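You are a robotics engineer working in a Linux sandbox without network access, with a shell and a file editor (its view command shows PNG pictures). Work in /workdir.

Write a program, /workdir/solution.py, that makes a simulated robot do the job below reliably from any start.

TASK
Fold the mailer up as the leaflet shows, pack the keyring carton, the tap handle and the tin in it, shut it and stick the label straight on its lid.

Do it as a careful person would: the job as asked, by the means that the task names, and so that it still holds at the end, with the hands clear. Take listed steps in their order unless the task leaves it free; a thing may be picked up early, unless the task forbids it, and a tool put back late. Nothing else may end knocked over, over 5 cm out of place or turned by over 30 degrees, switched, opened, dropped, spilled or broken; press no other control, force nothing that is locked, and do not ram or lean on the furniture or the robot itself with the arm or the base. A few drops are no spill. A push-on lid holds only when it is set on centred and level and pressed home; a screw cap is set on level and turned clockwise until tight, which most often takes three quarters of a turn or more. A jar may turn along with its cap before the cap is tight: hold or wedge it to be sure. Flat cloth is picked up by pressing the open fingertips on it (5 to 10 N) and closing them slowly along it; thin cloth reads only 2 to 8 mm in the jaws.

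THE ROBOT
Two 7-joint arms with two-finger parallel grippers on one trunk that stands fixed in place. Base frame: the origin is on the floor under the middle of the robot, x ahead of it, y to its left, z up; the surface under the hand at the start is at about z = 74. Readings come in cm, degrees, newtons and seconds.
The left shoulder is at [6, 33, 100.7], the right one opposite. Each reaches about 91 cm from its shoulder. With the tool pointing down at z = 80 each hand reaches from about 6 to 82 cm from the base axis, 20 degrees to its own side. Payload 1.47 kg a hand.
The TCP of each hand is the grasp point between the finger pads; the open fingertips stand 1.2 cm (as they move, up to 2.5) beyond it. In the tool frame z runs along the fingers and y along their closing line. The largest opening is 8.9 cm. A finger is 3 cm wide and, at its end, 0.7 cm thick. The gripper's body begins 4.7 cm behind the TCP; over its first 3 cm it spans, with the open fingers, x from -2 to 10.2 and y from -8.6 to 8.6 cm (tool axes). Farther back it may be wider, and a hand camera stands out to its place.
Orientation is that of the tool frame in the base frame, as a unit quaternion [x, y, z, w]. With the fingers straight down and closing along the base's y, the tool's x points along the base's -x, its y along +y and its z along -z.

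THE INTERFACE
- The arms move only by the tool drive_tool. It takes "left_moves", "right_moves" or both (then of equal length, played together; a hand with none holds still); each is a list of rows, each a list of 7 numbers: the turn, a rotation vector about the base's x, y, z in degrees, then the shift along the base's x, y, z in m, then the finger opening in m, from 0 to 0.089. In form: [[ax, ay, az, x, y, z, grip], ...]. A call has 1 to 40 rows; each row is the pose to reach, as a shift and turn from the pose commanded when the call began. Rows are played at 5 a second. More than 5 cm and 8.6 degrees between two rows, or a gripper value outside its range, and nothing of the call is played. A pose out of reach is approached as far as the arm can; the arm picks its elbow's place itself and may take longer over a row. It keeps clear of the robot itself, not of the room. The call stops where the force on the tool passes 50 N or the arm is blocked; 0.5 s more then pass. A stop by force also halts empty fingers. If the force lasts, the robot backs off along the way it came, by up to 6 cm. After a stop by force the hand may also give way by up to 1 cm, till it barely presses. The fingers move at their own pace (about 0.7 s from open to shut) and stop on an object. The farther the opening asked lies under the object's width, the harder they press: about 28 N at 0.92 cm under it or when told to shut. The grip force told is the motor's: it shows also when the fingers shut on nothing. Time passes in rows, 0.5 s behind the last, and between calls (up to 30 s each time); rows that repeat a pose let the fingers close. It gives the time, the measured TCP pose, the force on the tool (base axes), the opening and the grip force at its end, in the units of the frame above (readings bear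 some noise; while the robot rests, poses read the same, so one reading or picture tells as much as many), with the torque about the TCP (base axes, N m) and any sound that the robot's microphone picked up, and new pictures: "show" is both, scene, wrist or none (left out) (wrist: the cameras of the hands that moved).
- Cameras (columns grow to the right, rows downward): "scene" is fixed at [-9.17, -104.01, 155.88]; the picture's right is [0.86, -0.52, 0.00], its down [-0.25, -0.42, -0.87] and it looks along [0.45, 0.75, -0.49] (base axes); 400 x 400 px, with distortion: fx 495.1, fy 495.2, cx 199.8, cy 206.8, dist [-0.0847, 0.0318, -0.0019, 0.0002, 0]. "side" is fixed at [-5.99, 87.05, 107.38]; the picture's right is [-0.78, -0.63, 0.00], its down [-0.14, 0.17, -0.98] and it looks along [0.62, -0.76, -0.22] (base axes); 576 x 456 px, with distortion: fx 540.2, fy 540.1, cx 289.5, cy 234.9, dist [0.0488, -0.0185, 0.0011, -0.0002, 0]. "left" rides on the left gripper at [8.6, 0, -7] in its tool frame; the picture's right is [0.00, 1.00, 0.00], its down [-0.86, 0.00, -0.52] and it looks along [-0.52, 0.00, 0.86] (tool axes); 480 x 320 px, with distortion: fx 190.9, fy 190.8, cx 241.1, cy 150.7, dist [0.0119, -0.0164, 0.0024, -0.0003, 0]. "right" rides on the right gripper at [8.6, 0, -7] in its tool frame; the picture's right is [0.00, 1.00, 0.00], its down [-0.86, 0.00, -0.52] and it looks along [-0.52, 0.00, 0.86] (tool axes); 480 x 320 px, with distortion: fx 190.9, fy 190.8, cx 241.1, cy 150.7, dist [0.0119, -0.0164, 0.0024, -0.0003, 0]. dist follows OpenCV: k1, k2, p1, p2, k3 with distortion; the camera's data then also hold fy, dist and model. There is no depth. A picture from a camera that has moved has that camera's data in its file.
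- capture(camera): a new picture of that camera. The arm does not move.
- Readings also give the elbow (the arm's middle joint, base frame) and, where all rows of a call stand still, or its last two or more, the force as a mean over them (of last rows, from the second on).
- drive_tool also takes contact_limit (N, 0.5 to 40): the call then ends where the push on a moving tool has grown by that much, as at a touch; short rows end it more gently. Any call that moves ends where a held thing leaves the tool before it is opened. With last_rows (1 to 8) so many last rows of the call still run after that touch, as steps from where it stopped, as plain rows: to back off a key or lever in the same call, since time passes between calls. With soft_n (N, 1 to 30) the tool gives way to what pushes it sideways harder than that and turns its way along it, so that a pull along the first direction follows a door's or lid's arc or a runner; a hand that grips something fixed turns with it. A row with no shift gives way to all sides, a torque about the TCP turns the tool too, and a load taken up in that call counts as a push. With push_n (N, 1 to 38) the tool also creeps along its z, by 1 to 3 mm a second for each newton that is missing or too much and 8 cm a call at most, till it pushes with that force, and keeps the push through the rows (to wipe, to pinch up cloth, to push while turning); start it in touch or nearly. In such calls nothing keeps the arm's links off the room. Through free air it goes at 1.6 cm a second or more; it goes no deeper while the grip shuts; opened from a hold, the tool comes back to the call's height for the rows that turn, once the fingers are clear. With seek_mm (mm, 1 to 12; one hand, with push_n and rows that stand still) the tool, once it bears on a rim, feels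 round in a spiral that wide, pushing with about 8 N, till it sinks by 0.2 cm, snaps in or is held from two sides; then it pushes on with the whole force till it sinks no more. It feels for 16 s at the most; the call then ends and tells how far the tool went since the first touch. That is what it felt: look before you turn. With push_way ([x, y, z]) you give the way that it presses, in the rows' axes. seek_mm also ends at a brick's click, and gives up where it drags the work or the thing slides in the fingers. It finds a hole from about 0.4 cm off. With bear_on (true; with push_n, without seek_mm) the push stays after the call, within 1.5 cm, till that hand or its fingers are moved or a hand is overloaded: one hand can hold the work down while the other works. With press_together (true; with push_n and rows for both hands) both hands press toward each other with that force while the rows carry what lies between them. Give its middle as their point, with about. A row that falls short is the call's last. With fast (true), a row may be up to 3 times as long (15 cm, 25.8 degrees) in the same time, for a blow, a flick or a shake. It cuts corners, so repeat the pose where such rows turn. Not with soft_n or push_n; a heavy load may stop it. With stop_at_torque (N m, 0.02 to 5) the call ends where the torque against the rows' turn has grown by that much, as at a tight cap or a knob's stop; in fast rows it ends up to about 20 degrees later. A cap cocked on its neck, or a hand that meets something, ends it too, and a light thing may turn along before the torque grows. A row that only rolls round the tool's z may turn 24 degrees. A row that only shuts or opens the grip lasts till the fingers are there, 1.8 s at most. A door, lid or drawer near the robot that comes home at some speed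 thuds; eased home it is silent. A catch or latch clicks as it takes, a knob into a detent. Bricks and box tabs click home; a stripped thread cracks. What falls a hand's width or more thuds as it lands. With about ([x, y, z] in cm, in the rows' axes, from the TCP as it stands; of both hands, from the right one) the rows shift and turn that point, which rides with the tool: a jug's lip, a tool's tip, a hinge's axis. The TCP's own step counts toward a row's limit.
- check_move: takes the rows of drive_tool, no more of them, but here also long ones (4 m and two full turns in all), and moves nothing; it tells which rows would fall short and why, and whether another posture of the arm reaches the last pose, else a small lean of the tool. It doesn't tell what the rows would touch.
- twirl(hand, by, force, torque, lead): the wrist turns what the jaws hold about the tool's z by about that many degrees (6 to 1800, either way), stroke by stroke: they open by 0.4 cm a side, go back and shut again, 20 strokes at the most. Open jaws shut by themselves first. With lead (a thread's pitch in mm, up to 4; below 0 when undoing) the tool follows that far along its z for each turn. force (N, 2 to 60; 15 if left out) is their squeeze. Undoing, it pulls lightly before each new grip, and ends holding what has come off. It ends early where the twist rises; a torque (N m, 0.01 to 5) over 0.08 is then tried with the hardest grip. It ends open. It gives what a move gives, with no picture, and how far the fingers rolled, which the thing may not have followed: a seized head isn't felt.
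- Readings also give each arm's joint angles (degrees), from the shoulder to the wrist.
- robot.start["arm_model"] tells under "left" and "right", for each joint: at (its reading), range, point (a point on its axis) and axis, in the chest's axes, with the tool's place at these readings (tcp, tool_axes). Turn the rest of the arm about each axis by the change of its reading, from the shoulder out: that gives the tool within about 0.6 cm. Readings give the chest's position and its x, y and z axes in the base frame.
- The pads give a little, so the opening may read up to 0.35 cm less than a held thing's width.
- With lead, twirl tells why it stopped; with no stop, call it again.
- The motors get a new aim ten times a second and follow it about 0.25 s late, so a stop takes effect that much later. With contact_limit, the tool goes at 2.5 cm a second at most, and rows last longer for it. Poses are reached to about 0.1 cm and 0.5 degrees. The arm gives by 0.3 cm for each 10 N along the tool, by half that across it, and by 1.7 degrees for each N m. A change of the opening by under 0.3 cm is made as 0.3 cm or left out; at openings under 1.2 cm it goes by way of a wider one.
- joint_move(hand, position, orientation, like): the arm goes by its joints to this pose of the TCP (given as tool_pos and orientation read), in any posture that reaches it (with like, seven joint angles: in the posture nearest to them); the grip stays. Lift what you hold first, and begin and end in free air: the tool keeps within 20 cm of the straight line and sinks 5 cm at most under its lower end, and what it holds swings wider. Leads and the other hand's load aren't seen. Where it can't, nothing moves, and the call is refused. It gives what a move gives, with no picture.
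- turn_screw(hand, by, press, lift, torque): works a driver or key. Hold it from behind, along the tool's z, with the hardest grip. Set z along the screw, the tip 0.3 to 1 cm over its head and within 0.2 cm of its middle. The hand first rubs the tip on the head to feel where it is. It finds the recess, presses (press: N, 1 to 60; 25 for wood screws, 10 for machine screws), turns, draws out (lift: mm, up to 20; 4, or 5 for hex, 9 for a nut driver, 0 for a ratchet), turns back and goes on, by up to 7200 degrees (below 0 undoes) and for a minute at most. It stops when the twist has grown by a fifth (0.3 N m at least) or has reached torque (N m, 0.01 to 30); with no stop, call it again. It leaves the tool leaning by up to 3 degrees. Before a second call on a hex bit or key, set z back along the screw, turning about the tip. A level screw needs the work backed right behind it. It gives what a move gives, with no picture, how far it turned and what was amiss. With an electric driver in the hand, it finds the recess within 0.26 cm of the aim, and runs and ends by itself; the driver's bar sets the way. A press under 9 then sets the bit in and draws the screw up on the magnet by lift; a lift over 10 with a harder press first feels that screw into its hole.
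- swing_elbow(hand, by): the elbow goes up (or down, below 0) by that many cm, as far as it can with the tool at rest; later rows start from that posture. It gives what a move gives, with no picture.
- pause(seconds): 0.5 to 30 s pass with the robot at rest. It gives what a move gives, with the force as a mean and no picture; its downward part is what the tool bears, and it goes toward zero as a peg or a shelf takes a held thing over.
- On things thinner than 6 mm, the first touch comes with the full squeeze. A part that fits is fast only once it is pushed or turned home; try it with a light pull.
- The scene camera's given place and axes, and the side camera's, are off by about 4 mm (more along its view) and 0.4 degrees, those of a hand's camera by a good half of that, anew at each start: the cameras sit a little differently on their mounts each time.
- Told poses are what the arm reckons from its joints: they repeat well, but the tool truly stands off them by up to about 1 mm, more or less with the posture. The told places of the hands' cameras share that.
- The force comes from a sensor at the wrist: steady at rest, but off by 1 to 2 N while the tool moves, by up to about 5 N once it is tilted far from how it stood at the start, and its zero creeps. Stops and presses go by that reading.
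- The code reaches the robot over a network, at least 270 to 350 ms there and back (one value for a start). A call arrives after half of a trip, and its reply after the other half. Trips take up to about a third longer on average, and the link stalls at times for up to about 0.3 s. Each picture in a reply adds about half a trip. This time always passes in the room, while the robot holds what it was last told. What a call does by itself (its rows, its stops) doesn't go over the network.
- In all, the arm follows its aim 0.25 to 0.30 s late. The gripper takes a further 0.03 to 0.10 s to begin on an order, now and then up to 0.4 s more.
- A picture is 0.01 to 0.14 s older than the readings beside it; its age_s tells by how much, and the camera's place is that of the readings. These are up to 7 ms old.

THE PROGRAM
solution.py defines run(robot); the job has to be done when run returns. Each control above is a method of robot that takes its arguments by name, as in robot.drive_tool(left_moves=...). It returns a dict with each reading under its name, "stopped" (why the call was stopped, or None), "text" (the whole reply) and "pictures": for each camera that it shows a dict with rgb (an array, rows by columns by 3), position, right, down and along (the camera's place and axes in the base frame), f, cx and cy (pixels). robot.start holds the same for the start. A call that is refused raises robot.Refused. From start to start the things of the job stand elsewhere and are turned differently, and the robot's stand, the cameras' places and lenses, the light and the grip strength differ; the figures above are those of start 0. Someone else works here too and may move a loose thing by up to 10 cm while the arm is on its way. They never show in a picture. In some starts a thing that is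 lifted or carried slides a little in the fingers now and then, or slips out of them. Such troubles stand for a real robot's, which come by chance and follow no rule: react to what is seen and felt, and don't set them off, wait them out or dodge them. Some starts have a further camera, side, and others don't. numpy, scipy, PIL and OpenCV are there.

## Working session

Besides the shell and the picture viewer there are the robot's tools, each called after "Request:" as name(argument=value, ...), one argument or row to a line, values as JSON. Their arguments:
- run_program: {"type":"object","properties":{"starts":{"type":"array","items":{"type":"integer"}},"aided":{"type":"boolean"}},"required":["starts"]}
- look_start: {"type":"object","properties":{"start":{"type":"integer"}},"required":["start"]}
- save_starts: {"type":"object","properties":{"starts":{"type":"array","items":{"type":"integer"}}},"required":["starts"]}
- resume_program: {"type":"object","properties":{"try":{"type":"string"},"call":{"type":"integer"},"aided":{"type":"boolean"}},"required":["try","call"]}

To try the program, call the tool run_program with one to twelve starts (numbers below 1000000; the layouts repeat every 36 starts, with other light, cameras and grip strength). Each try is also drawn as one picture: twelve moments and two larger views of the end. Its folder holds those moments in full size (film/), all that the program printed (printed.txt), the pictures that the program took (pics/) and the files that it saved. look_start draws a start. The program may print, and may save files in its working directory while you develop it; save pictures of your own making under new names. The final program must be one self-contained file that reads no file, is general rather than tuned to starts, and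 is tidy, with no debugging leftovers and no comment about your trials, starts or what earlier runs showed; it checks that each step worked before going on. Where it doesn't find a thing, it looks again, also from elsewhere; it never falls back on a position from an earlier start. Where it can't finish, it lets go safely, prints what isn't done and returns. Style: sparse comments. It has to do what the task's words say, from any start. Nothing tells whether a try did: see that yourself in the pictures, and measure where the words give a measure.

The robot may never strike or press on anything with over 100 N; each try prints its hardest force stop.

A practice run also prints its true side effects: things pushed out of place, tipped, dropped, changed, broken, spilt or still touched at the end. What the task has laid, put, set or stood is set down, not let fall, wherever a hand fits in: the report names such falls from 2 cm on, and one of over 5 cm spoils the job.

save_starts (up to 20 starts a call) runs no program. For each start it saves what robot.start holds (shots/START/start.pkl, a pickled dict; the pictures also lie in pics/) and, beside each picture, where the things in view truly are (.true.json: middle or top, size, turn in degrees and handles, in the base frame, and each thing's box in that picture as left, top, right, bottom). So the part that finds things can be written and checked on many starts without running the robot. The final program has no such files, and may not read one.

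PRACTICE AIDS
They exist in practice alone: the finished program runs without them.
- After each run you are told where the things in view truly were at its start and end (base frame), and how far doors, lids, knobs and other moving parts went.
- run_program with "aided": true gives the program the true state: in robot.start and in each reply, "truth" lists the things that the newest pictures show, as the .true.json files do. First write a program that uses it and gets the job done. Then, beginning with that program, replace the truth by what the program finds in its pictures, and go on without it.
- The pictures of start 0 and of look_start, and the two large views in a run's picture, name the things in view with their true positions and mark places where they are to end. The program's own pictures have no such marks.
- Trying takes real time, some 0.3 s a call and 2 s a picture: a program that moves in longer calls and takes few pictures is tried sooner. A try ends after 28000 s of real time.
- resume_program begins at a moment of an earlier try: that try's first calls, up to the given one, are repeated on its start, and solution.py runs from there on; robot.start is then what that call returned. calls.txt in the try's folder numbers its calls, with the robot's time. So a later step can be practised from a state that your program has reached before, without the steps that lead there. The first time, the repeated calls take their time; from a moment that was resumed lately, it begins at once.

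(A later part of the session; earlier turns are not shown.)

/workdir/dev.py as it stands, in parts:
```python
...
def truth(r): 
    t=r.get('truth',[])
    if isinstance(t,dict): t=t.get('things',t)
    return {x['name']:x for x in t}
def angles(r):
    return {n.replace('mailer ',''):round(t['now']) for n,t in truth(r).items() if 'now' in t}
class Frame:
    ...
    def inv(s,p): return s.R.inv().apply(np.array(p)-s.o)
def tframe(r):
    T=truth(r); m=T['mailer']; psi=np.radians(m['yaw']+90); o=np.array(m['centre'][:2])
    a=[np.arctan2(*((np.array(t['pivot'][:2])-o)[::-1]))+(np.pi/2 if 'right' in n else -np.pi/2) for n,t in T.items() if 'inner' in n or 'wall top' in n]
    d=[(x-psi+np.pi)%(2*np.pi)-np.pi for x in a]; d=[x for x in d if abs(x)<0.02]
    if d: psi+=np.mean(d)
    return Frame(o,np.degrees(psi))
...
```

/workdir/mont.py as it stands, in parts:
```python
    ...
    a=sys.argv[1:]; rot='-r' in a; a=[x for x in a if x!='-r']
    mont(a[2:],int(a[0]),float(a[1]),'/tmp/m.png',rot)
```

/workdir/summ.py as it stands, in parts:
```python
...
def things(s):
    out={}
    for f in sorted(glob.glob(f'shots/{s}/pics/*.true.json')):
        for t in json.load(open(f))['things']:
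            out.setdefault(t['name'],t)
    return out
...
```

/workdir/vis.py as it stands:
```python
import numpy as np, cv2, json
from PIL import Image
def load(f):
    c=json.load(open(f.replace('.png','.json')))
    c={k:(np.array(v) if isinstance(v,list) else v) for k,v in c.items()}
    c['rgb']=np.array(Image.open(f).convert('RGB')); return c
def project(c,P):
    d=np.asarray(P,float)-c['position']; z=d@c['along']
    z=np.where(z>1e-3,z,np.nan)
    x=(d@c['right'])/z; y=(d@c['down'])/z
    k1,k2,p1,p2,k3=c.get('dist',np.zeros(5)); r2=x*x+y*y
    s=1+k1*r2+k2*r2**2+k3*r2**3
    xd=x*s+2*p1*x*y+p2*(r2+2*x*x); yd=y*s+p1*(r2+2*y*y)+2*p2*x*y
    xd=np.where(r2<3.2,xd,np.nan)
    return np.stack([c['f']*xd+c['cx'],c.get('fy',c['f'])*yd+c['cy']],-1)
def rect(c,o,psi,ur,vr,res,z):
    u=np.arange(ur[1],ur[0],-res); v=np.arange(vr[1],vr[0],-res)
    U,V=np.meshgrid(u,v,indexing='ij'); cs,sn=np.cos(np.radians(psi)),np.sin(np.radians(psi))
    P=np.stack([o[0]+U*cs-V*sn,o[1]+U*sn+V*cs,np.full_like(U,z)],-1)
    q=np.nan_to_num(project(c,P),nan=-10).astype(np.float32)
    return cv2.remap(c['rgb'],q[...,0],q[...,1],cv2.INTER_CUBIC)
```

Request:
run_program(
  starts=[25,61,97],
  aided=true,
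)

```text
start 25: the program ran to its end; ended at 32 s after 12 calls; force stops 0; side effects: so box is still touched; picture: runs/015_start25/film.png
truly, at the start (base frame, cm): mailer middle [54.2, -6.9, 74.1], turned -83.0 degrees; keyring carton middle [58.1, 32.5, 74.8], turned 125.0 degrees; mailer inside top [54.6, -6.8, 74.3], turned -83.0 degrees; tap handle middle [36.6, 16.6, 74.9], turned 168.0 degrees; tin middle [63.0, 15.9, 74.9], turned -27.0 degrees; label middle [43.0, -44.5, 81.6], turned -59.0 degrees; mailer right front ear middle [47.3, -19.1, 74.1], turned to -0.0 degrees (shut 90.0, open 0.0); mailer front wall middle [45.7, -7.9, 74.1], turned to 0.0 degrees (shut 90.0, open 0.0); mailer left inner wall middle [51.6, 13.1, 74.1], turned to -0.0 degrees (shut 90.0, open 0.0); mailer right outer wall middle [55.8, -19.5, 74.1], turned to -0.0 degrees (shut 90.0, open 0.0); mailer left wall top middle [52.1, 9.5, 74.1], turned to -0.0 degrees (shut 90.0, open 0.0); mailer right wall top middle [56.2, -23.2, 74.1], turned to -0.0 degrees (shut 90.0, open 0.0); mailer left front ear middle [44.4, 3.3, 74.1], turned to -0.0 degrees (shut 90.0, open 0.0); mailer left outer wall middle [52.6, 5.8, 74.1], turned to -0.0 degrees (shut 90.0, open 0.0); mailer right inner wall middle [56.7, -26.8, 74.1], turned to -0.0 degrees (shut 90.0, open 0.0); label feeder middle [48.3, -41.3, 77.7], turned -59.0 degrees
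truly, at the end (base frame, cm): mailer middle [54.3, -6.8, 74.1], turned -83.0 degrees; keyring carton middle [58.1, 32.5, 74.8], turned 125.0 degrees; mailer inside top [54.7, -6.7, 74.3], turned -83.0 degrees; tap handle middle [36.6, 16.6, 74.9], turned 168.0 degrees; tin middle [63.0, 15.9, 74.9], turned -27.0 degrees; label middle [43.0, -44.5, 81.6], turned -59.0 degrees; mailer right inner wall middle [56.8, -26.8, 74.2], turned to -1.0 degrees (shut 90.0, open 0.0); mailer back wall middle [62.8, -5.7, 74.1], turned to 0.0 degrees (shut 90.0, open 0.0); mailer front wall middle [45.8, -7.8, 74.2], turned to 0.1 degrees (shut 90.0, open 0.0); mailer right wall top middle [56.3, -23.1, 74.3], turned to -1.0 degrees (shut 90.0, open 0.0); mailer right outer wall middle [55.9, -19.4, 74.2], turned to 1.0 degrees (shut 90.0, open 0.0); mailer right back ear middle [64.0, -16.9, 74.2], turned to 0.0 degrees (shut 90.0, open 0.0); mailer right front ear middle [47.4, -19.0, 74.2], turned to 0.0 degrees (shut 90.0, open 0.0); mailer left outer wall middle [52.7, 5.9, 74.2], turned to 0.1 degrees (shut 90.0, open 0.0); mailer left back ear middle [61.2, 5.4, 74.2], turned to 0.0 degrees (shut 90.0, open 0.0); mailer left front ear middle [44.6, 3.4, 74.2], turned to 0.0 degrees (shut 90.0, open 0.0)
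truly, parts that move: mailer right front ear turns from 90 (shut) to 0 (open) degrees: -0 at the start, -0 to -0 on the way, 0 at the end; mailer front wall turns from 90 (shut) to 0 (open) degrees: 0 at the start, 0 to 0.1 on the way, 0.1 at the end; mailer left inner wall turns from 90 (shut) to 0 (open) degrees: -0 at the start, -0 to -0 on the way, -0 at the end; mailer right outer wall turns from 90 (shut) to 0 (open) degrees: -0 at the start, -0 to 11.9 on the way, 1 at the end; mailer left wall top turns from 90 (shut) to 0 (open) degrees: -0 at the start, -0 to -0 on the way, -0 at the end; mailer right wall top turns from 90 (shut) to 0 (open) degrees: -0 at the start, -1 to 12.5 on the way, -1 at the end; mailer left front ear turns from 90 (shut) to 0 (open) degrees: -0 at the start, -0 to -0 on the way, 0 at the end; mailer left outer wall turns from 90 (shut) to 0 (open) degrees: -0 at the start, -0 to 0.1 on the way, 0.1 at the end
lift 2
8 held L-3,2,11 R-0,-0,-0  @54.3,-6.9,7,t0
14 edge L-2,1,10 R-4,-1,8  @54.3,-6.9,7,t0
[-9.47 -3.03  2.66] []
15 lifted L-3,1,10 R0,-1,-0  @54.3,-6.9,7,t0
17 let go L-3,2,10 R0,-1,-0  @54.3,-6.9,7,t0
22 held L-1,2,9 R0,0,-0  @54.3,-7.0,7,t0
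28 edge L-1,2,9 R1,-6,5  @54.3,-7.0,7,t0
[  2.77 -20.84   2.65] []
30 lifted L-1,2,9 R1,-2,1 RIW=12 ROW=12 RWT=12 @54.3,-6.8,7,t0
32 let go L-1,2,9 R0,1,1 RIW=-1 ROW=1 RWT=-1 @54.3,-6.8,7,t0

start 61: the program ran to its end; ended at 29 s after 12 calls; force stops 0; side effects: so box is still touched; picture: runs/015_start61/film.png
truly, at the start (base frame, cm): mailer middle [54.2, -6.9, 74.1], turned -83.0 degrees; keyring carton middle [58.1, 32.5, 74.8], turned 125.0 degrees; mailer inside top [54.6, -6.8, 74.3], turned -83.0 degrees; tap handle middle [36.6, 16.6, 74.9], turned 168.0 degrees; tin middle [63.0, 15.9, 74.9], turned -27.0 degrees; label middle [43.0, -44.5, 81.6], turned -59.0 degrees; mailer left inner wall middle [51.6, 13.1, 74.1], turned to -0.0 degrees (shut 90.0, open 0.0); mailer left wall top middle [52.1, 9.5, 74.1], turned to -0.0 degrees (shut 90.0, open 0.0); mailer left front ear middle [44.4, 3.3, 74.1], turned to -0.0 degrees (shut 90.0, open 0.0); mailer left outer wall middle [52.6, 5.8, 74.1], turned to -0.0 degrees (shut 90.0, open 0.0); mailer right front ear middle [47.3, -19.1, 74.1], turned to -0.0 degrees (shut 90.0, open 0.0); mailer front wall middle [45.7, -7.9, 74.1], turned to 0.0 degrees (shut 90.0, open 0.0); mailer right outer wall middle [55.8, -19.5, 74.1], turned to -0.0 degrees (shut 90.0, open 0.0); mailer right wall top middle [56.2, -23.2, 74.1], turned to -0.0 degrees (shut 90.0, open 0.0); mailer left back ear middle [61.1, 5.4, 74.1], turned to 0.0 degrees (shut 90.0, open 0.0); mailer right inner wall middle [56.7, -26.8, 74.1], turned to -0.0 degrees (shut 90.0, open 0.0)
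truly, at the end (base frame, cm): mailer middle [54.7, -6.9, 74.1], turned -82.0 degrees; keyring carton middle [58.1, 32.5, 74.8], turned 125.0 degrees; mailer inside top [55.0, -6.8, 74.3], turned -82.0 degrees; tap handle middle [36.6, 16.6, 74.9], turned 168.0 degrees; tin middle [63.0, 15.9, 74.9], turned -27.0 degrees; label middle [43.0, -44.5, 81.6], turned -59.0 degrees; mailer back wall middle [63.1, -5.7, 74.1], turned to 0.0 degrees (shut 90.0, open 0.0); mailer front wall middle [46.2, -8.0, 74.2], turned to 0.5 degrees (shut 90.0, open 0.0); mailer right inner wall middle [57.4, -26.8, 74.2], turned to -1.0 degrees (shut 90.0, open 0.0); mailer right outer wall middle [56.4, -19.5, 74.2], turned to 1.0 degrees (shut 90.0, open 0.0); mailer right back ear middle [64.5, -16.9, 74.2], turned to 0.0 degrees (shut 90.0, open 0.0); mailer right front ear middle [47.9, -19.2, 74.2], turned to 0.1 degrees (shut 90.0, open 0.0); mailer right wall top middle [56.9, -23.2, 74.3], turned to -0.9 degrees (shut 90.0, open 0.0); mailer left outer wall middle [52.9, 5.8, 74.2], turned to 0.1 degrees (shut 90.0, open 0.0); label feeder middle [48.3, -41.3, 77.7], turned -59.0 degrees; mailer left back ear middle [61.4, 5.4, 74.2], turned to 0.0 degrees (shut 90.0, open 0.0)
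truly, parts that move: mailer left inner wall turns from 90 (shut) to 0 (open) degrees: -0 at the start, -0 to -0 on the way, -0 at the end; mailer left wall top turns from 90 (shut) to 0 (open) degrees: -0 at the start, -0 to -0 on the way, -0 at the end; mailer left front ear turns from 90 (shut) to 0 (open) degrees: -0 at the start, -0 to 0.1 on the way, 0.1 at the end; mailer left outer wall turns from 90 (shut) to 0 (open) degrees: -0 at the start, -0 to 0.7 on the way, 0.1 at the end; mailer right front ear turns from 90 (shut) to 0 (open) degrees: -0 at the start, -0 to 0.1 on the way, 0.1 at the end; mailer front wall turns from 90 (shut) to 0 (open) degrees: 0 at the start, 0 to 13.1 on the way, 0.5 at the end; mailer right outer wall turns from 90 (shut) to 0 (open) degrees: -0 at the start, -0 to 1 on the way, 1 at the end; mailer right wall top turns from 90 (shut) to 0 (open) degrees: -0 at the start, -0.9 to 0.1 on the way, -0.9 at the end
lift 0
8 held L-2,1,11 R0,-0,-0  @54.3,-6.9,7,t0
12 edge L-0,0,10 R-7,-2,7  @54.3,-6.9,7,t0
[-13.32  -3.03   2.44] []
14 lifted L3,1,11 R-8,-3,-0 BW=7 FW=13 LOW=1 ROW=1 @54.7,-6.9,8,t7
15 let go L2,1,9 R0,-0,0  @54.7,-6.9,8,t0
21 held L-2,2,10 R-0,-0,0  @54.7,-7.0,8,t0
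25 edge L-2,3,10 R2,-7,-0  @54.6,-6.9,8,t0
[  2.64 -24.8    2.53] []
27 lifted L-2,3,10 R-0,0,-0 RIW=-1 ROW=1 RWT=-1 @54.7,-6.9,8,t0
28 let go L-2,2,10 R0,-0,0 RIW=-1 ROW=1 RWT=-1 @54.7,-6.9,8,t0

start 97: the program ran to its end; ended at 30 s after 12 calls; force stops 0; side effects: so box is still touched; picture: runs/015_start97/film.png
truly, at the start (base frame, cm): mailer middle [54.2, -6.9, 74.1], turned -83.0 degrees; keyring carton middle [58.1, 32.5, 74.8], turned 125.0 degrees; mailer inside top [54.6, -6.8, 74.3], turned -83.0 degrees; tap handle middle [36.6, 16.6, 74.9], turned 168.0 degrees; tin middle [63.0, 15.9, 74.9], turned -27.0 degrees; label middle [43.0, -44.5, 81.6], turned -59.0 degrees; mailer left inner wall middle [51.6, 13.1, 74.1], turned to -0.0 degrees (shut 90.0, open 0.0); mailer left wall top middle [52.1, 9.5, 74.1], turned to -0.0 degrees (shut 90.0, open 0.0); mailer left front ear middle [44.4, 3.3, 74.1], turned to -0.0 degrees (shut 90.0, open 0.0); mailer left outer wall middle [52.6, 5.8, 74.1], turned to -0.0 degrees (shut 90.0, open 0.0); mailer right front ear middle [47.3, -19.1, 74.1], turned to -0.0 degrees (shut 90.0, open 0.0); mailer left back ear middle [61.1, 5.4, 74.1], turned to 0.0 degrees (shut 90.0, open 0.0); mailer front wall middle [45.7, -7.9, 74.1], turned to 0.0 degrees (shut 90.0, open 0.0); mailer right outer wall middle [55.8, -19.5, 74.1], turned to -0.0 degrees (shut 90.0, open 0.0); mailer right wall top middle [56.2, -23.2, 74.1], turned to -0.0 degrees (shut 90.0, open 0.0); mailer right inner wall middle [56.7, -26.8, 74.1], turned to -0.0 degrees (shut 90.0, open 0.0)
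truly, at the end (base frame, cm): mailer middle [54.9, -6.9, 74.1], turned -82.0 degrees; keyring carton middle [58.1, 32.5, 74.8], turned 125.0 degrees; mailer inside top [55.3, -6.9, 74.3], turned -82.0 degrees; tap handle middle [36.6, 16.6, 74.9], turned 168.0 degrees; tin middle [63.0, 15.9, 74.9], turned -27.0 degrees; label middle [43.0, -44.5, 81.6], turned -59.0 degrees; mailer back wall middle [63.3, -5.7, 74.1], turned to 0.0 degrees (shut 90.0, open 0.0); mailer front wall middle [46.4, -8.2, 74.2], turned to 0.1 degrees (shut 90.0, open 0.0); mailer right inner wall middle [57.8, -26.8, 74.3], turned to -0.2 degrees (shut 90.0, open 0.0); mailer right outer wall middle [56.7, -19.5, 74.2], turned to 0.7 degrees (shut 90.0, open 0.0); mailer right back ear middle [64.8, -16.9, 74.2], turned to 0.0 degrees (shut 90.0, open 0.0); mailer right wall top middle [57.3, -23.2, 74.2], turned to 0.8 degrees (shut 90.0, open 0.0); mailer right front ear middle [48.2, -19.3, 74.2], turned to 0.0 degrees (shut 90.0, open 0.0); mailer left outer wall middle [53.0, 5.7, 74.2], turned to 0.0 degrees (shut 90.0, open 0.0); label feeder middle [48.3, -41.3, 77.7], turned -59.0 degrees; mailer left back ear middle [61.5, 5.4, 74.2], turned to 0.0 degrees (shut 90.0, open 0.0)
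truly, parts that move: mailer left inner wall turns from 90 (shut) to 0 (open) degrees: -0 at the start, -0 to -0 on the way, -0 at the end; mailer left wall top turns from 90 (shut) to 0 (open) degrees: -0 at the start, -0 to -0 on the way, -0 at the end; mailer left front ear turns from 90 (shut) to 0 (open) degrees: -0 at the start, -0 to -0 on the way, 0 at the end; mailer left outer wall turns from 90 (shut) to 0 (open) degrees: -0 at the start, -0 to 0.7 on the way, 0 at the end; mailer right front ear turns from 90 (shut) to 0 (open) degrees: -0 at the start, -0 to -0 on the way, 0 at the end; mailer left back ear turns from 90 (shut) to 0 (open) degrees: 0 at the start, 0 to 0 on the way, 0 at the end; mailer front wall turns from 90 (shut) to 0 (open) degrees: 0 at the start, 0 to 14.1 on the way, 0.1 at the end; mailer right outer wall turns from 90 (shut) to 0 (open) degrees: -0 at the start, -0 to 11.1 on the way, 0.7 at the end
lift 1
8 held L-2,1,10 R0,-0,0  @54.3,-7.0,7,t0
12 edge L2,1,8 R-8,-2,5  @54.6,-6.9,8,t0
[-13.01  -3.04   2.42] []
15 lifted L6,2,10 R-9,-3,0 BW=7 FW=14 LOW=1 ROW=1 @55.0,-6.9,8,t7
16 let go L3,2,8 R0,-0,0  @54.9,-6.9,8,t0
22 held L-2,2,10 R-1,-0,0  @54.9,-7.0,8,t0
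26 edge L-2,3,10 R2,-7,0  @54.9,-6.9,8,t0
[  2.6  -24.88   2.53] []
29 lifted L-2,3,10 R-0,-4,1 RIW=14 ROW=11 RWT=15 @54.9,-6.9,8,t0
30 let go L-2,2,10 R-0,0,0 ROW=1 RWT=1 @54.9,-6.9,8,t0
```

```bash
cd /workdir
cat summ.py; python3 - <<'E'
import pickle,numpy as np
from summ import things
P=pickle.load(open('poses.pkl','rb'))
for s in range(36):
    T=things(s); o,psi=P[s]
    def c(n):
        t=T.get(n); return '   -   ' if t is None else f"{t['centre'][0]:3.0f},{t['centre'][1]:3.0f}"
    print(s,f"{o[0]:.0f},{o[1]:.0f},{psi:.0f}",'|',c('keyring carton'),'|',c('tap handle'),'|',c('tin'),'| lab',c('label'),round(T['label']['yaw']+90) if 'label' in T else '', [ (n,np.round(t['centre']).tolist()) for n,t in T.items() if not n.startswith(('mailer','label','tin','tap','key','goal'))])
E
```

```text
import json,glob,sys
def things(s):
    out={}
    for f in sorted(glob.glob(f'shots/{s}/pics/*.true.json')):
        for t in json.load(open(f))['things']:
            out.setdefault(t['name'],t)
    return out
if __name__=='__main__':
    for n,t in things(sys.argv[1]).items():
        t=dict(t); t.pop('box',None); print(t)
0 42,-0,-10 |  65, 18 |  52, 32 |  36, 27 | lab  54,-35 29 []
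1 46,-10,1 |  53, 45 |  60, 22 |  42, 25 | lab  62,-32 -26 []
2 40,12,-29 |  64, 30 |  34, 48 |  57, 48 | lab  50,-28 20 []
3 58,13,26 |  61, 46 |  78, 49 |  84, 37 | lab  74,-16 27 []
4 51,-1,11 |  61, 38 |  48, 38 |  35, 28 | lab  54,-37 12 []
5 54,9,-5 |  45, 40 |  36, 26 |  56, 42 | lab  60,-18 -12 []
6 56,-7,31 |  67, 24 |  56, 23 |  82, 26 | lab  71,-34 1 []
7 54,-7,7 |  70, 27 |  60, 18 |  52, 27 | lab  49,-46 30 []
8 53,5,-31 |  45, 33 |  35, 21 |  55, 41 | lab  63,-30 -35 []
9 69,0,200 |  75, 39 |  56, 22 |  56, 34 | lab  61,-32 14 []
10 40,7,-29 |  60, 44 |  66, 31 |  34, 44 | lab  51,-27 25 []
11 41,7,-9 |  62, 28 |  46, 40 |  47, 52 | lab  51,-25 -32 []
12 49,-4,-13 |  64, 32 |  32, 21 |  49, 30 | lab  45,-36 -14 []
13 52,-17,1 |  78,  8 |  63,  7 |  72, 28 | lab  66,-48 -4 []
14 60,-16,131 |  77, 23 |  73, 10 |  57, 22 | lab  56,-44 0 []
15 47,2,-1 |  62, 25 |  36, 33 |  52, 34 | lab  41,-34 32 []
16 50,0,43 |  74, 28 |  58, 43 |  44, 34 | lab  41,-26 -16 []
17 60,12,220 |  70, 36 |  49, 38 |  61, 42 | lab  46,-25 32 []
18 44,8,15 |  61, 45 |  42, 47 |  52, 34 | lab  57,-16 -16 []
19 52,-5,-10 |  70, 28 |  53, 33 |  46, 13 | lab  55,-44 32 []
20 48,9,-4 |  62, 34 |  41, 36 |  63, 46 | lab  66,-18 28 []
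21 61,2,-75 |  77, 32 |  57, 27 |  54, 20 | lab  48,-35 19 []
22 50,-10,-12 |  60, 35 |  49, 20 |  49, 37 | lab  53,-43 7 []
23 54,6,-13 |  59, 44 |  48, 31 |  71, 24 | lab  65,-24 12 []
24 46,0,2 |  74, 19 |  49, 35 |  56, 21 | lab  60,-35 -36 []
25 54,-7,7 |  58, 32 |  37, 17 |  63, 16 | lab  43,-44 31 []
26 50,8,2 |  59, 46 |  46, 39 |  68, 37 | lab  60,-16 13 []
27 54,5,-18 |  68, 44 |  46, 28 |  50, 44 | lab  61,-24 7 []
28 59,-3,-27 |  72, 29 |  58, 25 |  79, 15 | lab  66,-33 -28 []
29 54,-10,-28 |  69, 13 |  47, 18 |  61, 32 | lab  54,-44 31 []
30 54,-2,-26 |  62, 35 |  46, 30 |  42, 17 | lab  67,-35 -7 []
31 58,-10,-37 |  55, 14 |  44, 13 |  60, 28 | lab  46,-47 25 []
32 50,11,-39 |  68, 43 |  42, 39 |  54, 45 | lab  54,-33 3 []
33 55,9,-18 |  44, 32 |  77, 34 |  57, 40 | lab  50,-34 -14 []
34 48,9,-26 |  73, 41 |  58, 45 |  44, 39 | lab  65,-20 -35 []
35 56,-13,-12 |  74, 12 |  55, 22 |  46, 15 | lab  72,-47 39 []
```

```bash
cd /workdir; python3 - <<'E'
from vis import *
ims=[]
for s in (0,3,5,9,13,14,17,18,21,26,28,34):
    acc=None
    for cam in ('side','scene','left','right'):
        c=load(f'shots/{s}/pics/000_{cam}.png')
        if cam in('left','right'):
            c['rgb']=c['rgb'].copy(); c['rgb'][215:]=0
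        if cam=='side': continue
        im=rect(c,(0,0),0,(15,120),(-70,75),0.36,74)
        if acc is None: acc=im
        else:
            m=im.min(-1)>0; m=cv2.erode(m.astype('uint8'),np.ones((5,5)))>0; acc[m]=im[m]
    for x in range(20,121,20): cv2.line(acc,(0,int((120-x)/.36)),(8,int((120-x)/.36)),(255,255,0)); cv2.putText(acc,str(x),(10,int((120-x)/.36)+4),0,.35,(255,255,0))
    for y in range(-60,61,20): cv2.putText(acc,str(y),(int((75-y)/.36)-8,288),0,.35,(255,255,0))
    cv2.putText(acc,str(s),(370,15),0,.5,(255,0,0),2)
    ims.append(acc)
Image.fromarray(np.vstack([np.hstack(ims[i:i+4]) for i in (0,4,8)])).save('/tmp/m.png')
E
```

```text
(no output)
```

View /tmp/m.png

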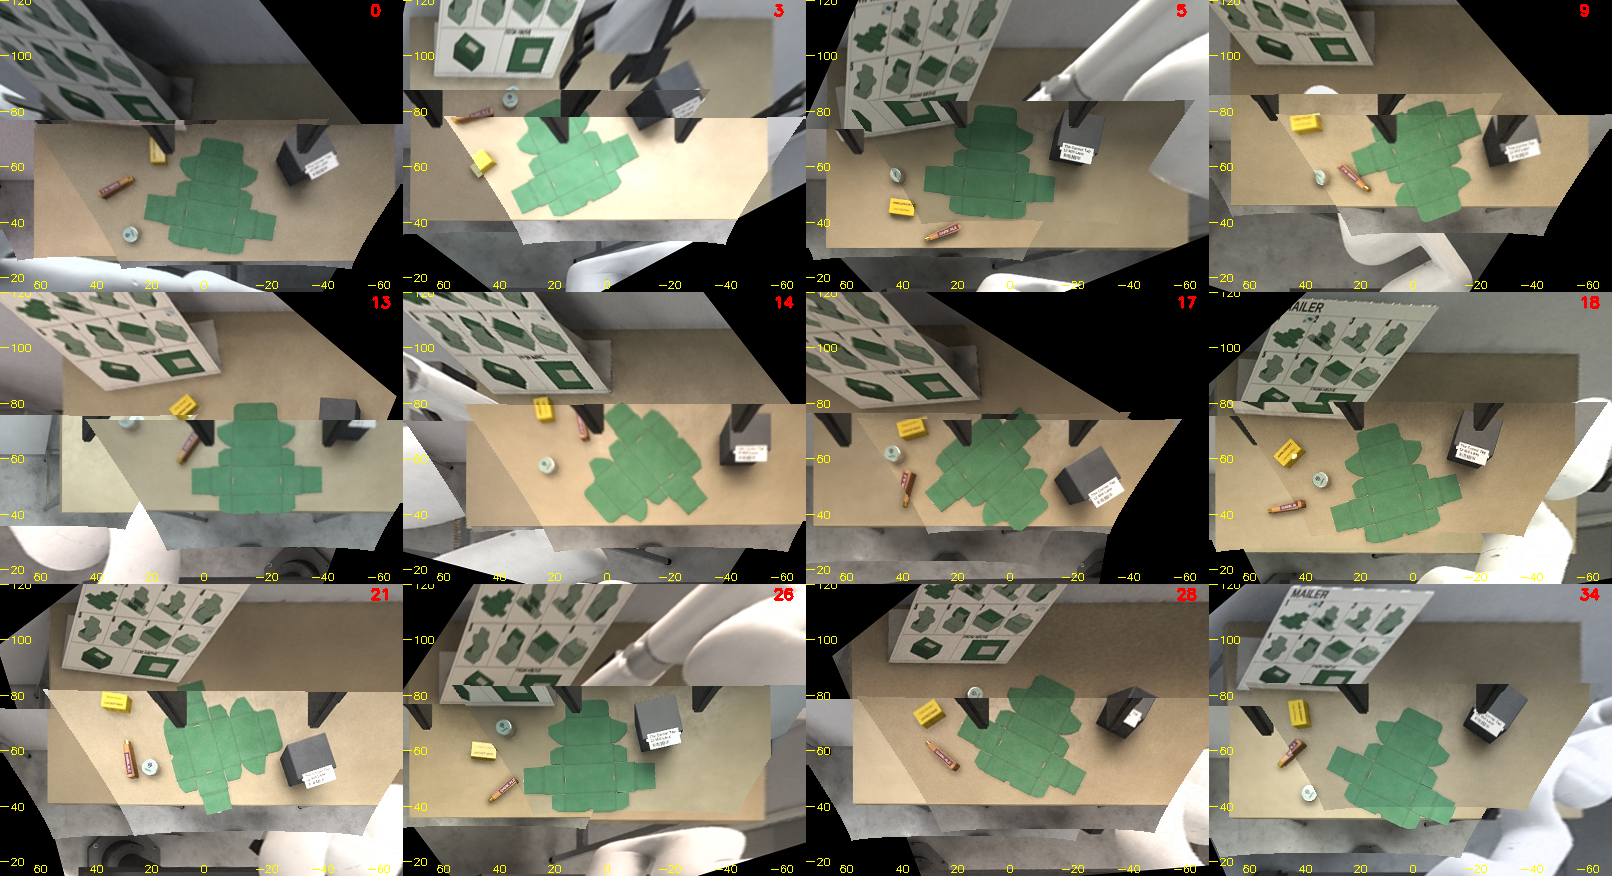

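```bash
cd /workdir
python3 - <<'E'
import pickle,numpy as np
for s in (0,5):
    d=pickle.load(open(f'shots/{s}/start.pkl','rb'))
    print(d['chest position'] if 'chest position' in d else [k for k in d])
    for h in ('left','right'):
        m=d['arm_model'][h]
        if s==0: print(h,m)
        else: print([j['range'] for j in m['joints']] if 'joints' in m else '')
E
```

```text
[-0.02, -0.0, 100.7]
left {'at': [29.6, -26.5, -18.48, 126.29, -8.27, 79.11, -165.47], 'range': [[-175.0, 175.0], [-116.0, 118.0], [-175.0, 175.0], [-3.0, 181.0], [-175.0, 175.0], [-95.0, 178.0], [-175.0, 175.0]], 'point': [[6.0, 33.0, 0.0], [6.0, 33.0, 0.0], [-5.37, 39.46, 26.22], [-0.67, 38.7, 28.44], [33.57, 30.99, 29.52], [33.57, 30.99, 29.52], [40.93, 29.08, 19.82]], 'axis': [[0.0, 0.0, -1.0], [0.494, 0.8695, 0.0], [0.3879, -0.2204, -0.895], [0.2218, 0.9648, -0.1414], [-0.9507, 0.2462, 0.1886], [0.2507, 0.9681, -0.0002], [-0.0003, 0.0003, 1.0]], 'slides': [False, False, False, False, False, False, False], 'tcp': [40.94, 29.07, 4.84], 'tool_axes': [[-1.0, -0.0002, -0.0003], [-0.0002, 1.0, -0.0003], [0.0003, -0.0003, -1.0]]}
right {'at': [50.44, -16.42, -12.06, 116.99, -3.47, 79.17, -140.54], 'range': [[-175.0, 175.0], [-116.0, 118.0], [-175.0, 175.0], [-3.0, 181.0], [-175.0, 175.0], [-95.0, 178.0], [-175.0, 175.0]], 'point': [[6.0, -33.0, 0.0], [6.0, -33.0, 0.0], [0.72, -39.39, 28.1], [4.71, -36.29, 29.56], [32.08, -14.32, 30.68], [32.08, -14.32, 30.68], [37.94, -9.49, 20.98]], 'axis': [[0.0, 0.0, 1.0], [-0.771, 0.6369, 0.0], [-0.1801, -0.218, 0.9592], [-0.6263, 0.7773, 0.0591], [0.7576, 0.6248, -0.1889], [-0.6363, 0.7714, -0.0004], [-0.0005, -0.0009, -1.0]], 'slides': [False, False, False, False, False, False, False], 'tcp': [37.93, -9.51, 6.0], 'tool_axes': [[-1.0, -0.001, 0.0005], [-0.001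, 1.0, -0.0009], [-0.0005, -0.0009, -1.0]]}
[-0.0, 0.0, 100.69]
```

View /workdir/blank_avg.png

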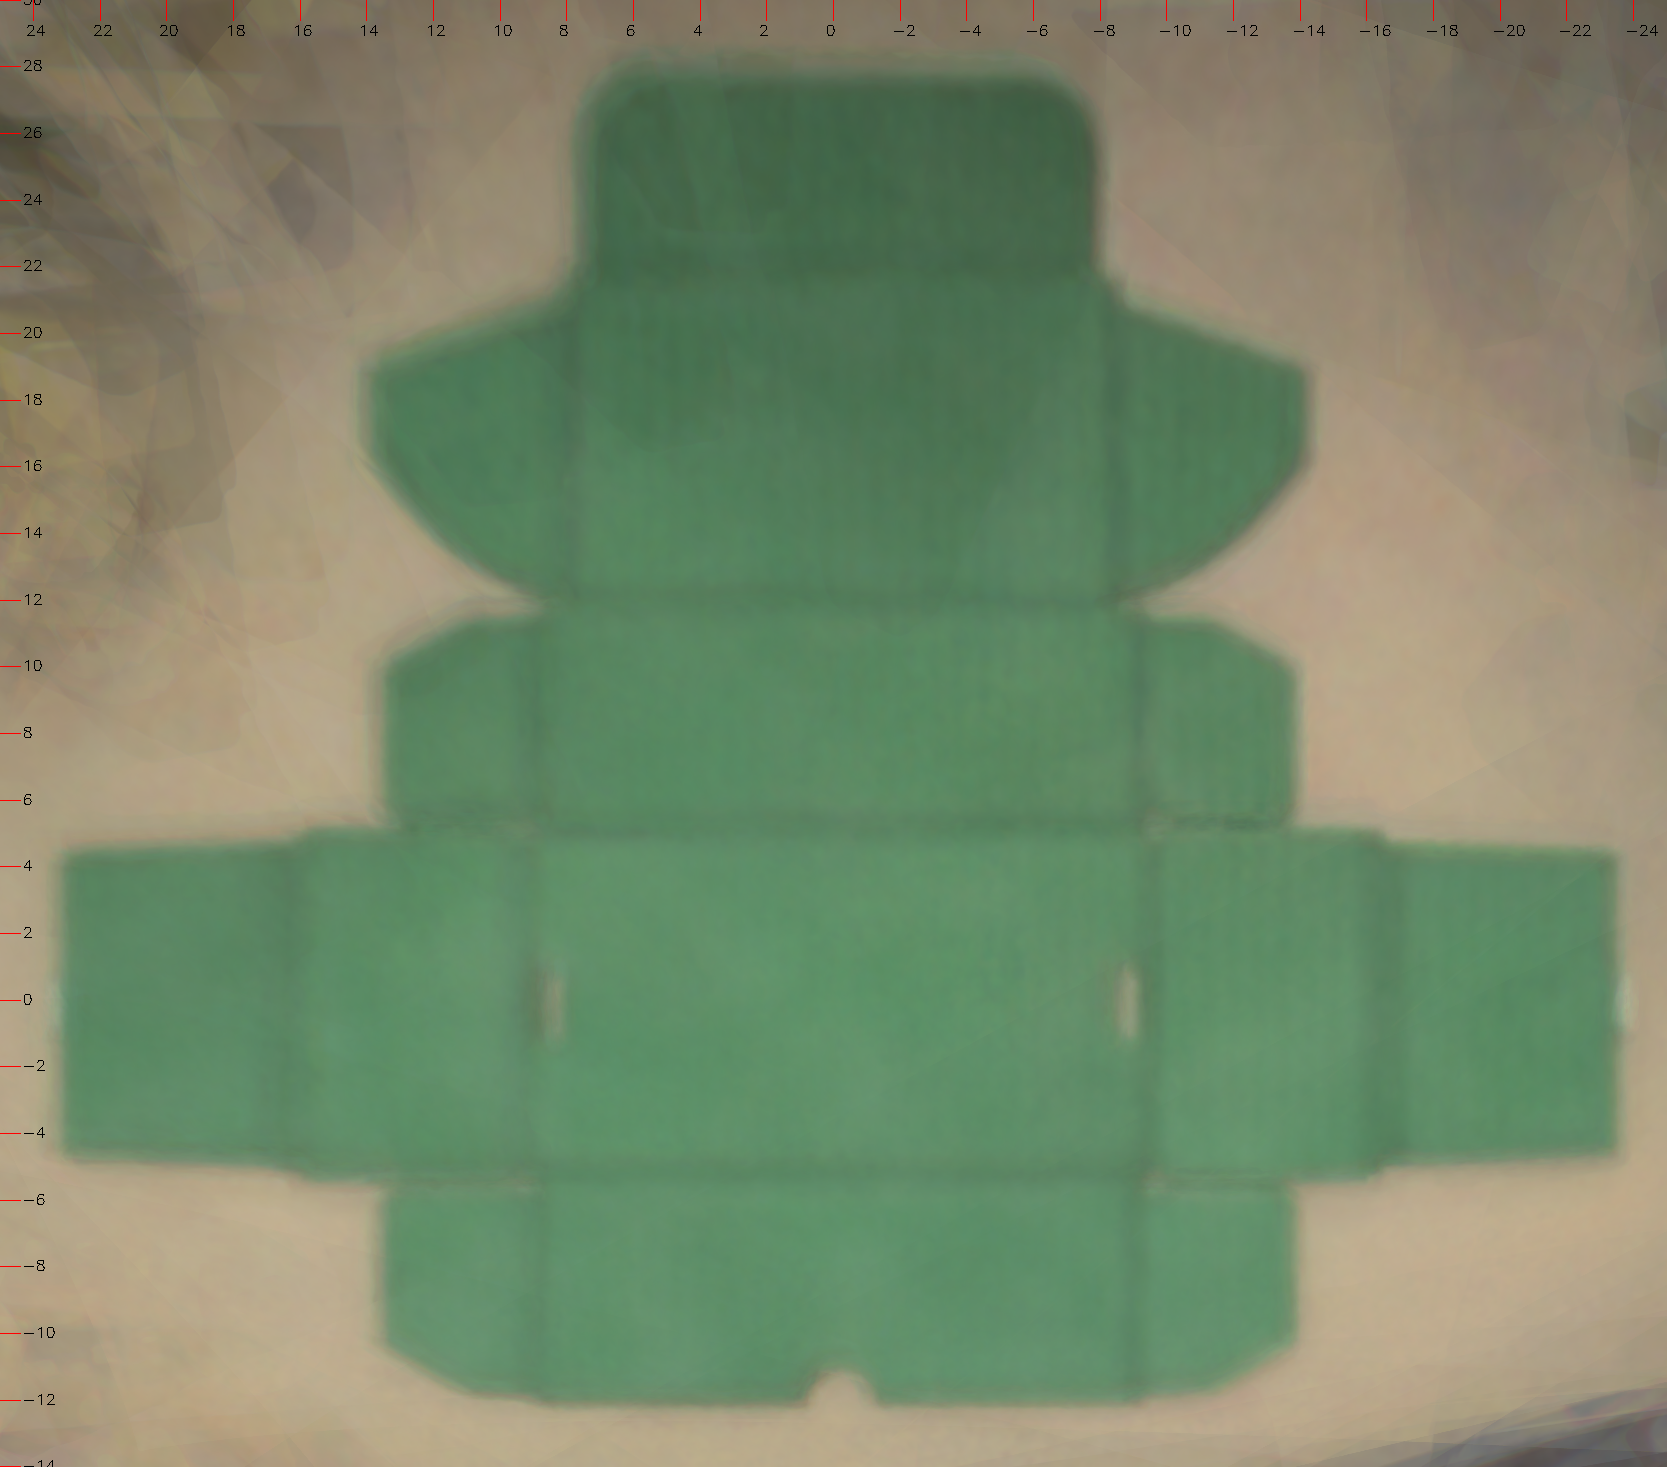

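```bash
cd /workdir; cat > core.py <<'E'
import numpy as np
from scipy.spatial.transform import Rotation as Rot

TABLE = 74.0
HAND = {1: 'left', -1: 'right'}
DOWN = Rot.from_quat([0, 1, 0, 0])
UP = np.array([0, 0, 1.0])
CARD = 0.27
HALF_U, HALF_V, EAR_V, WALL = 5.15, 9.33, 9.0, 6.83
OUTER, TOP, INNER = 6.79, 0.7, 6.58


def rx(d): return Rot.from_euler('x', d, degrees=True)
def ry(d): return Rot.from_euler('y', d, degrees=True)
def rz(d): return Rot.from_euler('z', d, degrees=True)
def cos(d): return np.cos(np.radians(d))
def sin(d): return np.sin(np.radians(d))
def ray(d): return np.array([cos(d), sin(d)])
def ramp(x, x0, x1, y0, y1): return float(np.interp(x, [x0, x1], [y0, y1]))


def tool(s, lean=0, roll=0, pitch=0):
    """Hand s leans to its own side and (pitch) to the robot; roll 0 has the camera in front, 90 inward."""
    return ry(-pitch) * rx(-s * lean) * rz(s * roll) * DOWN


def tip_length(grip):
    return float(np.interp(grip, [0, 3, 6, 7.5, 8.9], [2.45, 2.47, 2.08, 1.72, 1.2]))


class Frame:
    def __init__(self, origin, yaw, z=TABLE):
        self.o = np.array([origin[0], origin[1], z], float)
        self.yaw = yaw
        self.R = rz(yaw)

    def at(self, p): return self.o + self.R.apply(p)
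    def local(self, p): return self.R.inv().apply(np.asarray(p, float) - self.o)

    def tip(self, p, R, grip=0, x=0, y=0):
        """The pose that puts the point (x, y) of the fingertips' plane at p."""
        R = self.R * R
        return self.at(p) - R.apply([x, y, tip_length(grip)]), R, grip


class Arms:
    def __init__(self, robot):
        self.robot, self.last = robot, robot.start
        self.cmd = {}
        for s in HAND:
            self.cmd[s] = (*self.pose(s), min(8.9, self.opening(s)))

    def pose(self, s):
        return np.array(self.last[HAND[s] + '_tool_pos'], float), Rot.from_quat(self.last[HAND[s] + '_orientation'])

    def force(self, s): return np.array(self.last[HAND[s] + '_ft_force'], float)
    def opening(self, s): return float(self.last[HAND[s] + '_opening'])
    def sync(self, s): self.cmd[s] = (*self.pose(s), self.cmd[s][2])

    def shifted(self, s, d, grip=None):
        p, R, g = self.cmd[s]
        return p + d, R, g if grip is None else grip

    def rows(self, ways, step, turn):
        rows, now = {s: [] for s in ways}, {s: self.cmd[s] for s in ways}
        for k in range(max(map(len, ways.values()))):
            goal = {s: w[min(k, len(w) - 1)] for s, w in ways.items()}
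            spin = {s: (goal[s][1] * now[s][1].inv()).as_rotvec() for s in ways}
            n = max(max(np.linalg.norm(goal[s][0] - now[s][0]) / step, np.degrees(np.linalg.norm(spin[s])) / turn)
                    for s in ways)
            n = max(1, int(np.ceil(n - 1e-6)))
            for s in ways:
                (p0, R0, g0), (p1, _, g1) = now[s], goal[s]
                rows[s] += [(p0 + (p1 - p0) * t, Rot.from_rotvec(spin[s] * t) * R0, g0 + (g1 - g0) * t)
                            for t in np.arange(1, n + 1) / n]
            now = goal
        return rows

    def go(self, ways, step=4.0, turn=8.4, dwell=0, show=None, **options):
        """Drives through {hand: [(position, rotation, grip), ...]}; False where the move was cut short."""
        rows = self.rows(ways, step, turn)
        rows = {s: r + r[-1:] * dwell for s, r in rows.items()}
        count = len(next(iter(rows.values())))
        for a in range(0, count, 40):
            args = dict(options)
            for s in rows:
                p0, R0, _ = self.cmd[s]
                args[HAND[s] + '_moves'] = [
                    [*np.degrees((R * R0.inv()).as_rotvec()).tolist(), *((p - p0) / 100).tolist(),
                     float(np.clip(g / 100, 0, 0.089))] for p, R, g in rows[s][a:a + 40]]
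            if show and a + 40 >= count:
                args['show'] = show
            self.last = self.robot.drive_tool(**args)
            for s in rows:
                self.cmd[s] = rows[s][a:a + 40][-1]
            short = 'out of reach' in self.last['text']
            if self.last['stopped'] or short:
                print('CUT', self.last['stopped'], [l[:200] for l in self.last['text'].split('\n') if 'out of reach' in l])
                for s in (HAND if self.last['stopped'] else rows):
                    self.sync(s)
                return False
            if 'push_n' in options:
                for s in rows:
                    self.sync(s)
        return True
E
cat > fold.py <<'E'
from core import *
import dev


class Job:
    def __init__(self, robot):
        self.arms = Arms(robot)
        self.locate()

    def locate(self):
        f = dev.tframe(self.arms.last)
        self.box = Frame(f.o, f.psi)
        return self.box

    def note(self, tag, *cams):
        r = self.arms.last; m = dev.truth(r).get('mailer')
        a = ' '.join(f'{dev.short(n)}={v}' for n, v in sorted(dev.angles(r).items()) if abs(v) > 1)
        print(f"{r['clock']:.0f} {tag}", *[HAND[s][0].upper() + ','.join(f'{v:.0f}' for v in self.arms.force(s)) for s in HAND], a,
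              f"@{m['centre'][0]},{m['centre'][1]},{m['yaw'] + 90:.0f},t{m['tilt']}" if m else '',
              *[l[:80] for l in r['text'].split('\n') if 'sound' in l or 'click' in l or 'heard' in l])
        for c in cams: self.arms.robot.capture(camera=c)

    def rest(self, s):
        return self.box.tip([-8, s * 22, 24], tool(s, 20, 45), 3)

    def hold_side(self, s, force=28):
        A, B = self.arms, self.box
        def at(h): return B.tip([0, s * 15.7, h], tool(s, 40, 90), 8.2, x=-1.5)
        A.go({s: [at(8), at(1), at(-0.7)]}, dwell=1)
        f = A.force(s)[2]
        A.go({s: [A.shifted(s, -UP * np.clip((force - f) * 0.97 / max(f, 8), -0.5, 1.5))]}, dwell=1)
        self.note('held')

    def pry(self, s, B, start, way, R, grip, x, y, path, push=8):
        """Presses a finger against the card's edge and lifts it by friction along path (inward, up)."""
        A = self.arms
        start, way = np.array([*start, 0.0]), np.array([*way, 0.0])
        def at(d, h): return B.tip(start + way * d + UP * h, R, grip, x, y)
        A.go({s: [at(-0.8, 5), at(-0.8, 0.5), at(-0.8, 0.5), at(-0.8, 0)]})
        way = B.R.apply(way)
        A.go({s: [A.cmd[s]]}, dwell=7, push_n=push, push_way=way.tolist())
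        gap = (A.pose(s)[0] - at(0, 0)[0]) @ way
        self.note(f'edge {gap:.2f}')
        p0 = A.pose(s)[0]
        A.go({s: [A.shifted(s, way * d + UP * h) for d, h in [(0, 0), (0, 0)] + path]}, push_n=push, push_way=way.tolist())
        self.note(f'pried {(A.pose(s)[0] - p0) @ way - path[-1][0]:.2f}')

    def back_wall(self, s):
        A, B = self.arms, self.box
        L, slant = 15.15, 18
        self.pry(s, B, (HALF_U + L, s * 10.3), (-cos(slant), -s * sin(slant)), tool(s, 0, slant), 0, 1.5, 0,
                 [(L * (1 - cos(a)) * 1.15, L * sin(a)) for a in (1, 2.5, 4.5, 7, 10, 13, 16, 19, 22, 25)])
        def at(a):
            lean, d = ramp(a, 25, 55, 0, 45), ramp(a, 30, 70, 0.2, 3.0)
            r = L - d * cos(lean) * (a > 90)
            p = [HALF_U + r * cos(a) + 0.14, s * (10.3 - d * sin(lean)), r * sin(a) - d * cos(lean) * (a <= 90)]
            return B.tip(p, tool(s, lean, ramp(a, 30, 60, slant, 0)), 0, x=1.5)
        A.go({s: [at(a) for a in range(30, 91, 5)]}); self.note('BW 90', 'side')
        A.go({s: [at(a) for a in range(95, 136, 5)]}); self.note('BW 135')
        def low(a, r=6.0): return B.tip([HALF_U + r * cos(a) + 0.14 * sin(a), s * 5, 0.14 + r * sin(a) - 0.14 * cos(a) + 0.3], tool(s, 30), 0, x=1.5)
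        A.go({s: [low(133, 10), low(135, 7), low(140), low(145), low(150)]}, dwell=3); self.note('BW 150', 'side')
        A.go({s: [low(135, 7), low(133, 10)] + [at(a) for a in range(130, 69, -10)]})
        A.go({s: [A.shifted(s, B.R.apply([1, s * 12, 4]))]}); self.note('BW free')

    def front_wall(self, s):
        A, B = self.arms, self.box
        v = -s * 3
        self.pry(s, B, (-HALF_U - WALL, v), (1, 0), tool(s), 0, -1.5, 0,
                 [(WALL * (1 - cos(a)) * 1.15, WALL * sin(a)) for a in (2, 5, 9, 13, 17, 21, 25, 30)])
        def at(a):
            d = ramp(a, 30, 70, 0.2, 1.2)
            r = WALL - d * (a > 90)
            p = [-HALF_U - r * cos(a) - 0.14 * sin(a), v, 0.14 + r * sin(a) - 0.14 * cos(a) - d * (a <= 90)]
            return B.tip(p, tool(s, 0, 0, ramp(a, 90, 130, 0, 10)), 0, x=-1.5)
        A.go({s: [at(a) for a in range(35, 151, 5)]}, dwell=3); self.note('FW 150')
        A.go({s: [at(a) for a in range(140, 69, -10)] + [B.tip([-11, v, 12], tool(s))]}); self.note('FW free', 'side')

    def ear(self, s, e):
        A, B = self.arms, self.box
        R = tool(s, 58, 90)
        def at(u, v, h=3.3): return B.tip([e * (HALF_U + u), s * (EAR_V + v), h], R, 0, x=1.5)
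        A.go({s: [at(3, 9, 9), at(3, 3.0), at(0.5, 2.8), at(-1.3, 2.6), at(-2.6, 1.6), at(-3.2, 0)]}, step=1.5); self.note('ear 90')
        A.go({s: [at(-3.1, -1.8), at(-2.4, -3.4), at(-1.6, -4.2), at(-1.2, -4.2)]}, step=1, dwell=3); self.note('ear 170', 'side')
        A.go({s: [at(-2.4, -3.4), at(-3.1, -1.8), at(-3.6, 0), at(-4.5, 3), at(-4.5, 9, 9)]}, step=2); self.note('ear free')

    def grip_front(self, s):
        A, B = self.arms, self.box
        R = tool(s, 48, 90)
        def at(d, g, down=0): return B.tip([-HALF_U, s * (3.6 + d * sin(48)), 4.7 + d * cos(48) - down], R, g)
        A.go({s: [at(14, 4), at(0, 4), at(0, 0)]}, dwell=2)
        A.go({s: [at(0, 0, 0.5)]}, dwell=1); self.note(f'grip {A.opening(s)}')

    def side(self, s):
        A, B = self.arms, self.box
        u, R = -1.5, tool(s, 8)
        def chain(a, c, r): return OUTER * ray(a) + TOP * ray(a + c / 2) + r * ray(a + c) + 0.14 * ray(a + c - 90) + [0, 0.14]
        def at(p, g, finger=1, R=R): return B.tip([u, s * (HALF_V + p[0]), p[1]], R, g, y=s * finger * g / 2)
        full = OUTER + TOP + INNER
        path = [chain(a, 2 * a, INNER) for a in (0.4, 1, 2, 3.5, 5, 7, 9, 11)] + [chain(14, 26, INNER), chain(18, 28, INNER)]
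        self.pry(s, B, (-2.8, s * (HALF_V + full)), (0, -s), R, 3, 0, s * 1.5, [(full - p[0], p[1]) for p in path])
        u = -2.8
        ways = [at(chain(a, c, INNER) - [0, d], 3) for a, c, d in ((24, 30, 0.4), (32, 30, 0.8), (40, 30, 1.3), (50, 30, 1.8), (60, 30, 2))]
        u = -1.0
        ways += [at(chain(a, c, 4.6), 3) for a, c in ((70, 32), (80, 35), (90, 40))]
        A.go({s: ways}, step=1.5); self.note('outer 90', 'side')
        A.go({s: [at(chain(90, c, 4.6), 3) for c in (50, 60, 70, 80, 92)] + [at(chain(90, 92, 4.4), g) for g in (2, 1, 0, 0)]}, step=1.5)
        self.note('roll 92', 'side')
        p = chain(90, 75, 4.4); g = 5.3; V = tool(s, 3)
        A.go({s: [at(p, 0, -1, V)] + [at(p, x, -1, V) for x in (1.5, 3, 4.3, g, g)]}, step=1.5); self.note('straddle', 'side')
        V = tool(s)
        A.go({s: [at([-4.6, 6], 5.1, -1, V), at([-4.5, 4.5], 4.7, -1, V), at([-4.0, 2.8], 4.15, -1, V)]}, step=0.8); self.note('down', 'side')
        A.go({s: [at([0.14, 2.8], g, 1, V) for g in (3.5, 3, 2.5, 2, 1.5)] + [B.tip([u, s * (HALF_V - 0.35), 2.8], V, 0)]}, dwell=3)
        self.note(f'pinched {A.opening(s)}', 'side')
        A.go({s: [A.shifted(s, 0, 2.5), A.shifted(s, 0, 2.5), A.shifted(s, UP * 8, 2.5)]}); self.note('side free', 'side')

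    def clear(self, s, grip=None):
        A = self.arms
        back = -A.cmd[s][1].apply([0, 0, 1])
        A.go({s: ([A.shifted(s, 0, grip)] * 2 if grip else []) + [A.shifted(s, UP * 2, grip), A.shifted(s, UP * 2 + back * 10, grip)]})
E
cat > solution.py <<'E'
import sys; sys.path.insert(0,'/workdir')
from fold import *
def run(robot):
    J=Job(robot); A=J.arms
    A.go({1:[J.rest(1)],-1:[J.box.tip([12,-12,22],tool(-1,0,18),0)]})
    J.hold_side(1)
    J.back_wall(-1)
    J.locate(); A.go({-1:[J.box.tip([-13,-22,18],tool(-1),0),J.box.tip([-13,3,10],tool(-1),0)]})
    J.front_wall(-1)
    J.locate(); A.go({-1:[J.box.tip([-9,-20,12],tool(-1,58,90),0)]})
    J.ear(-1,-1)
    J.locate(); A.go({-1:[J.box.tip([2,-20,9],tool(-1,58,90),0)]})
    J.ear(-1,1)
    J.clear(1); J.note('end','side','scene')
E
```

```text
(no output)
```

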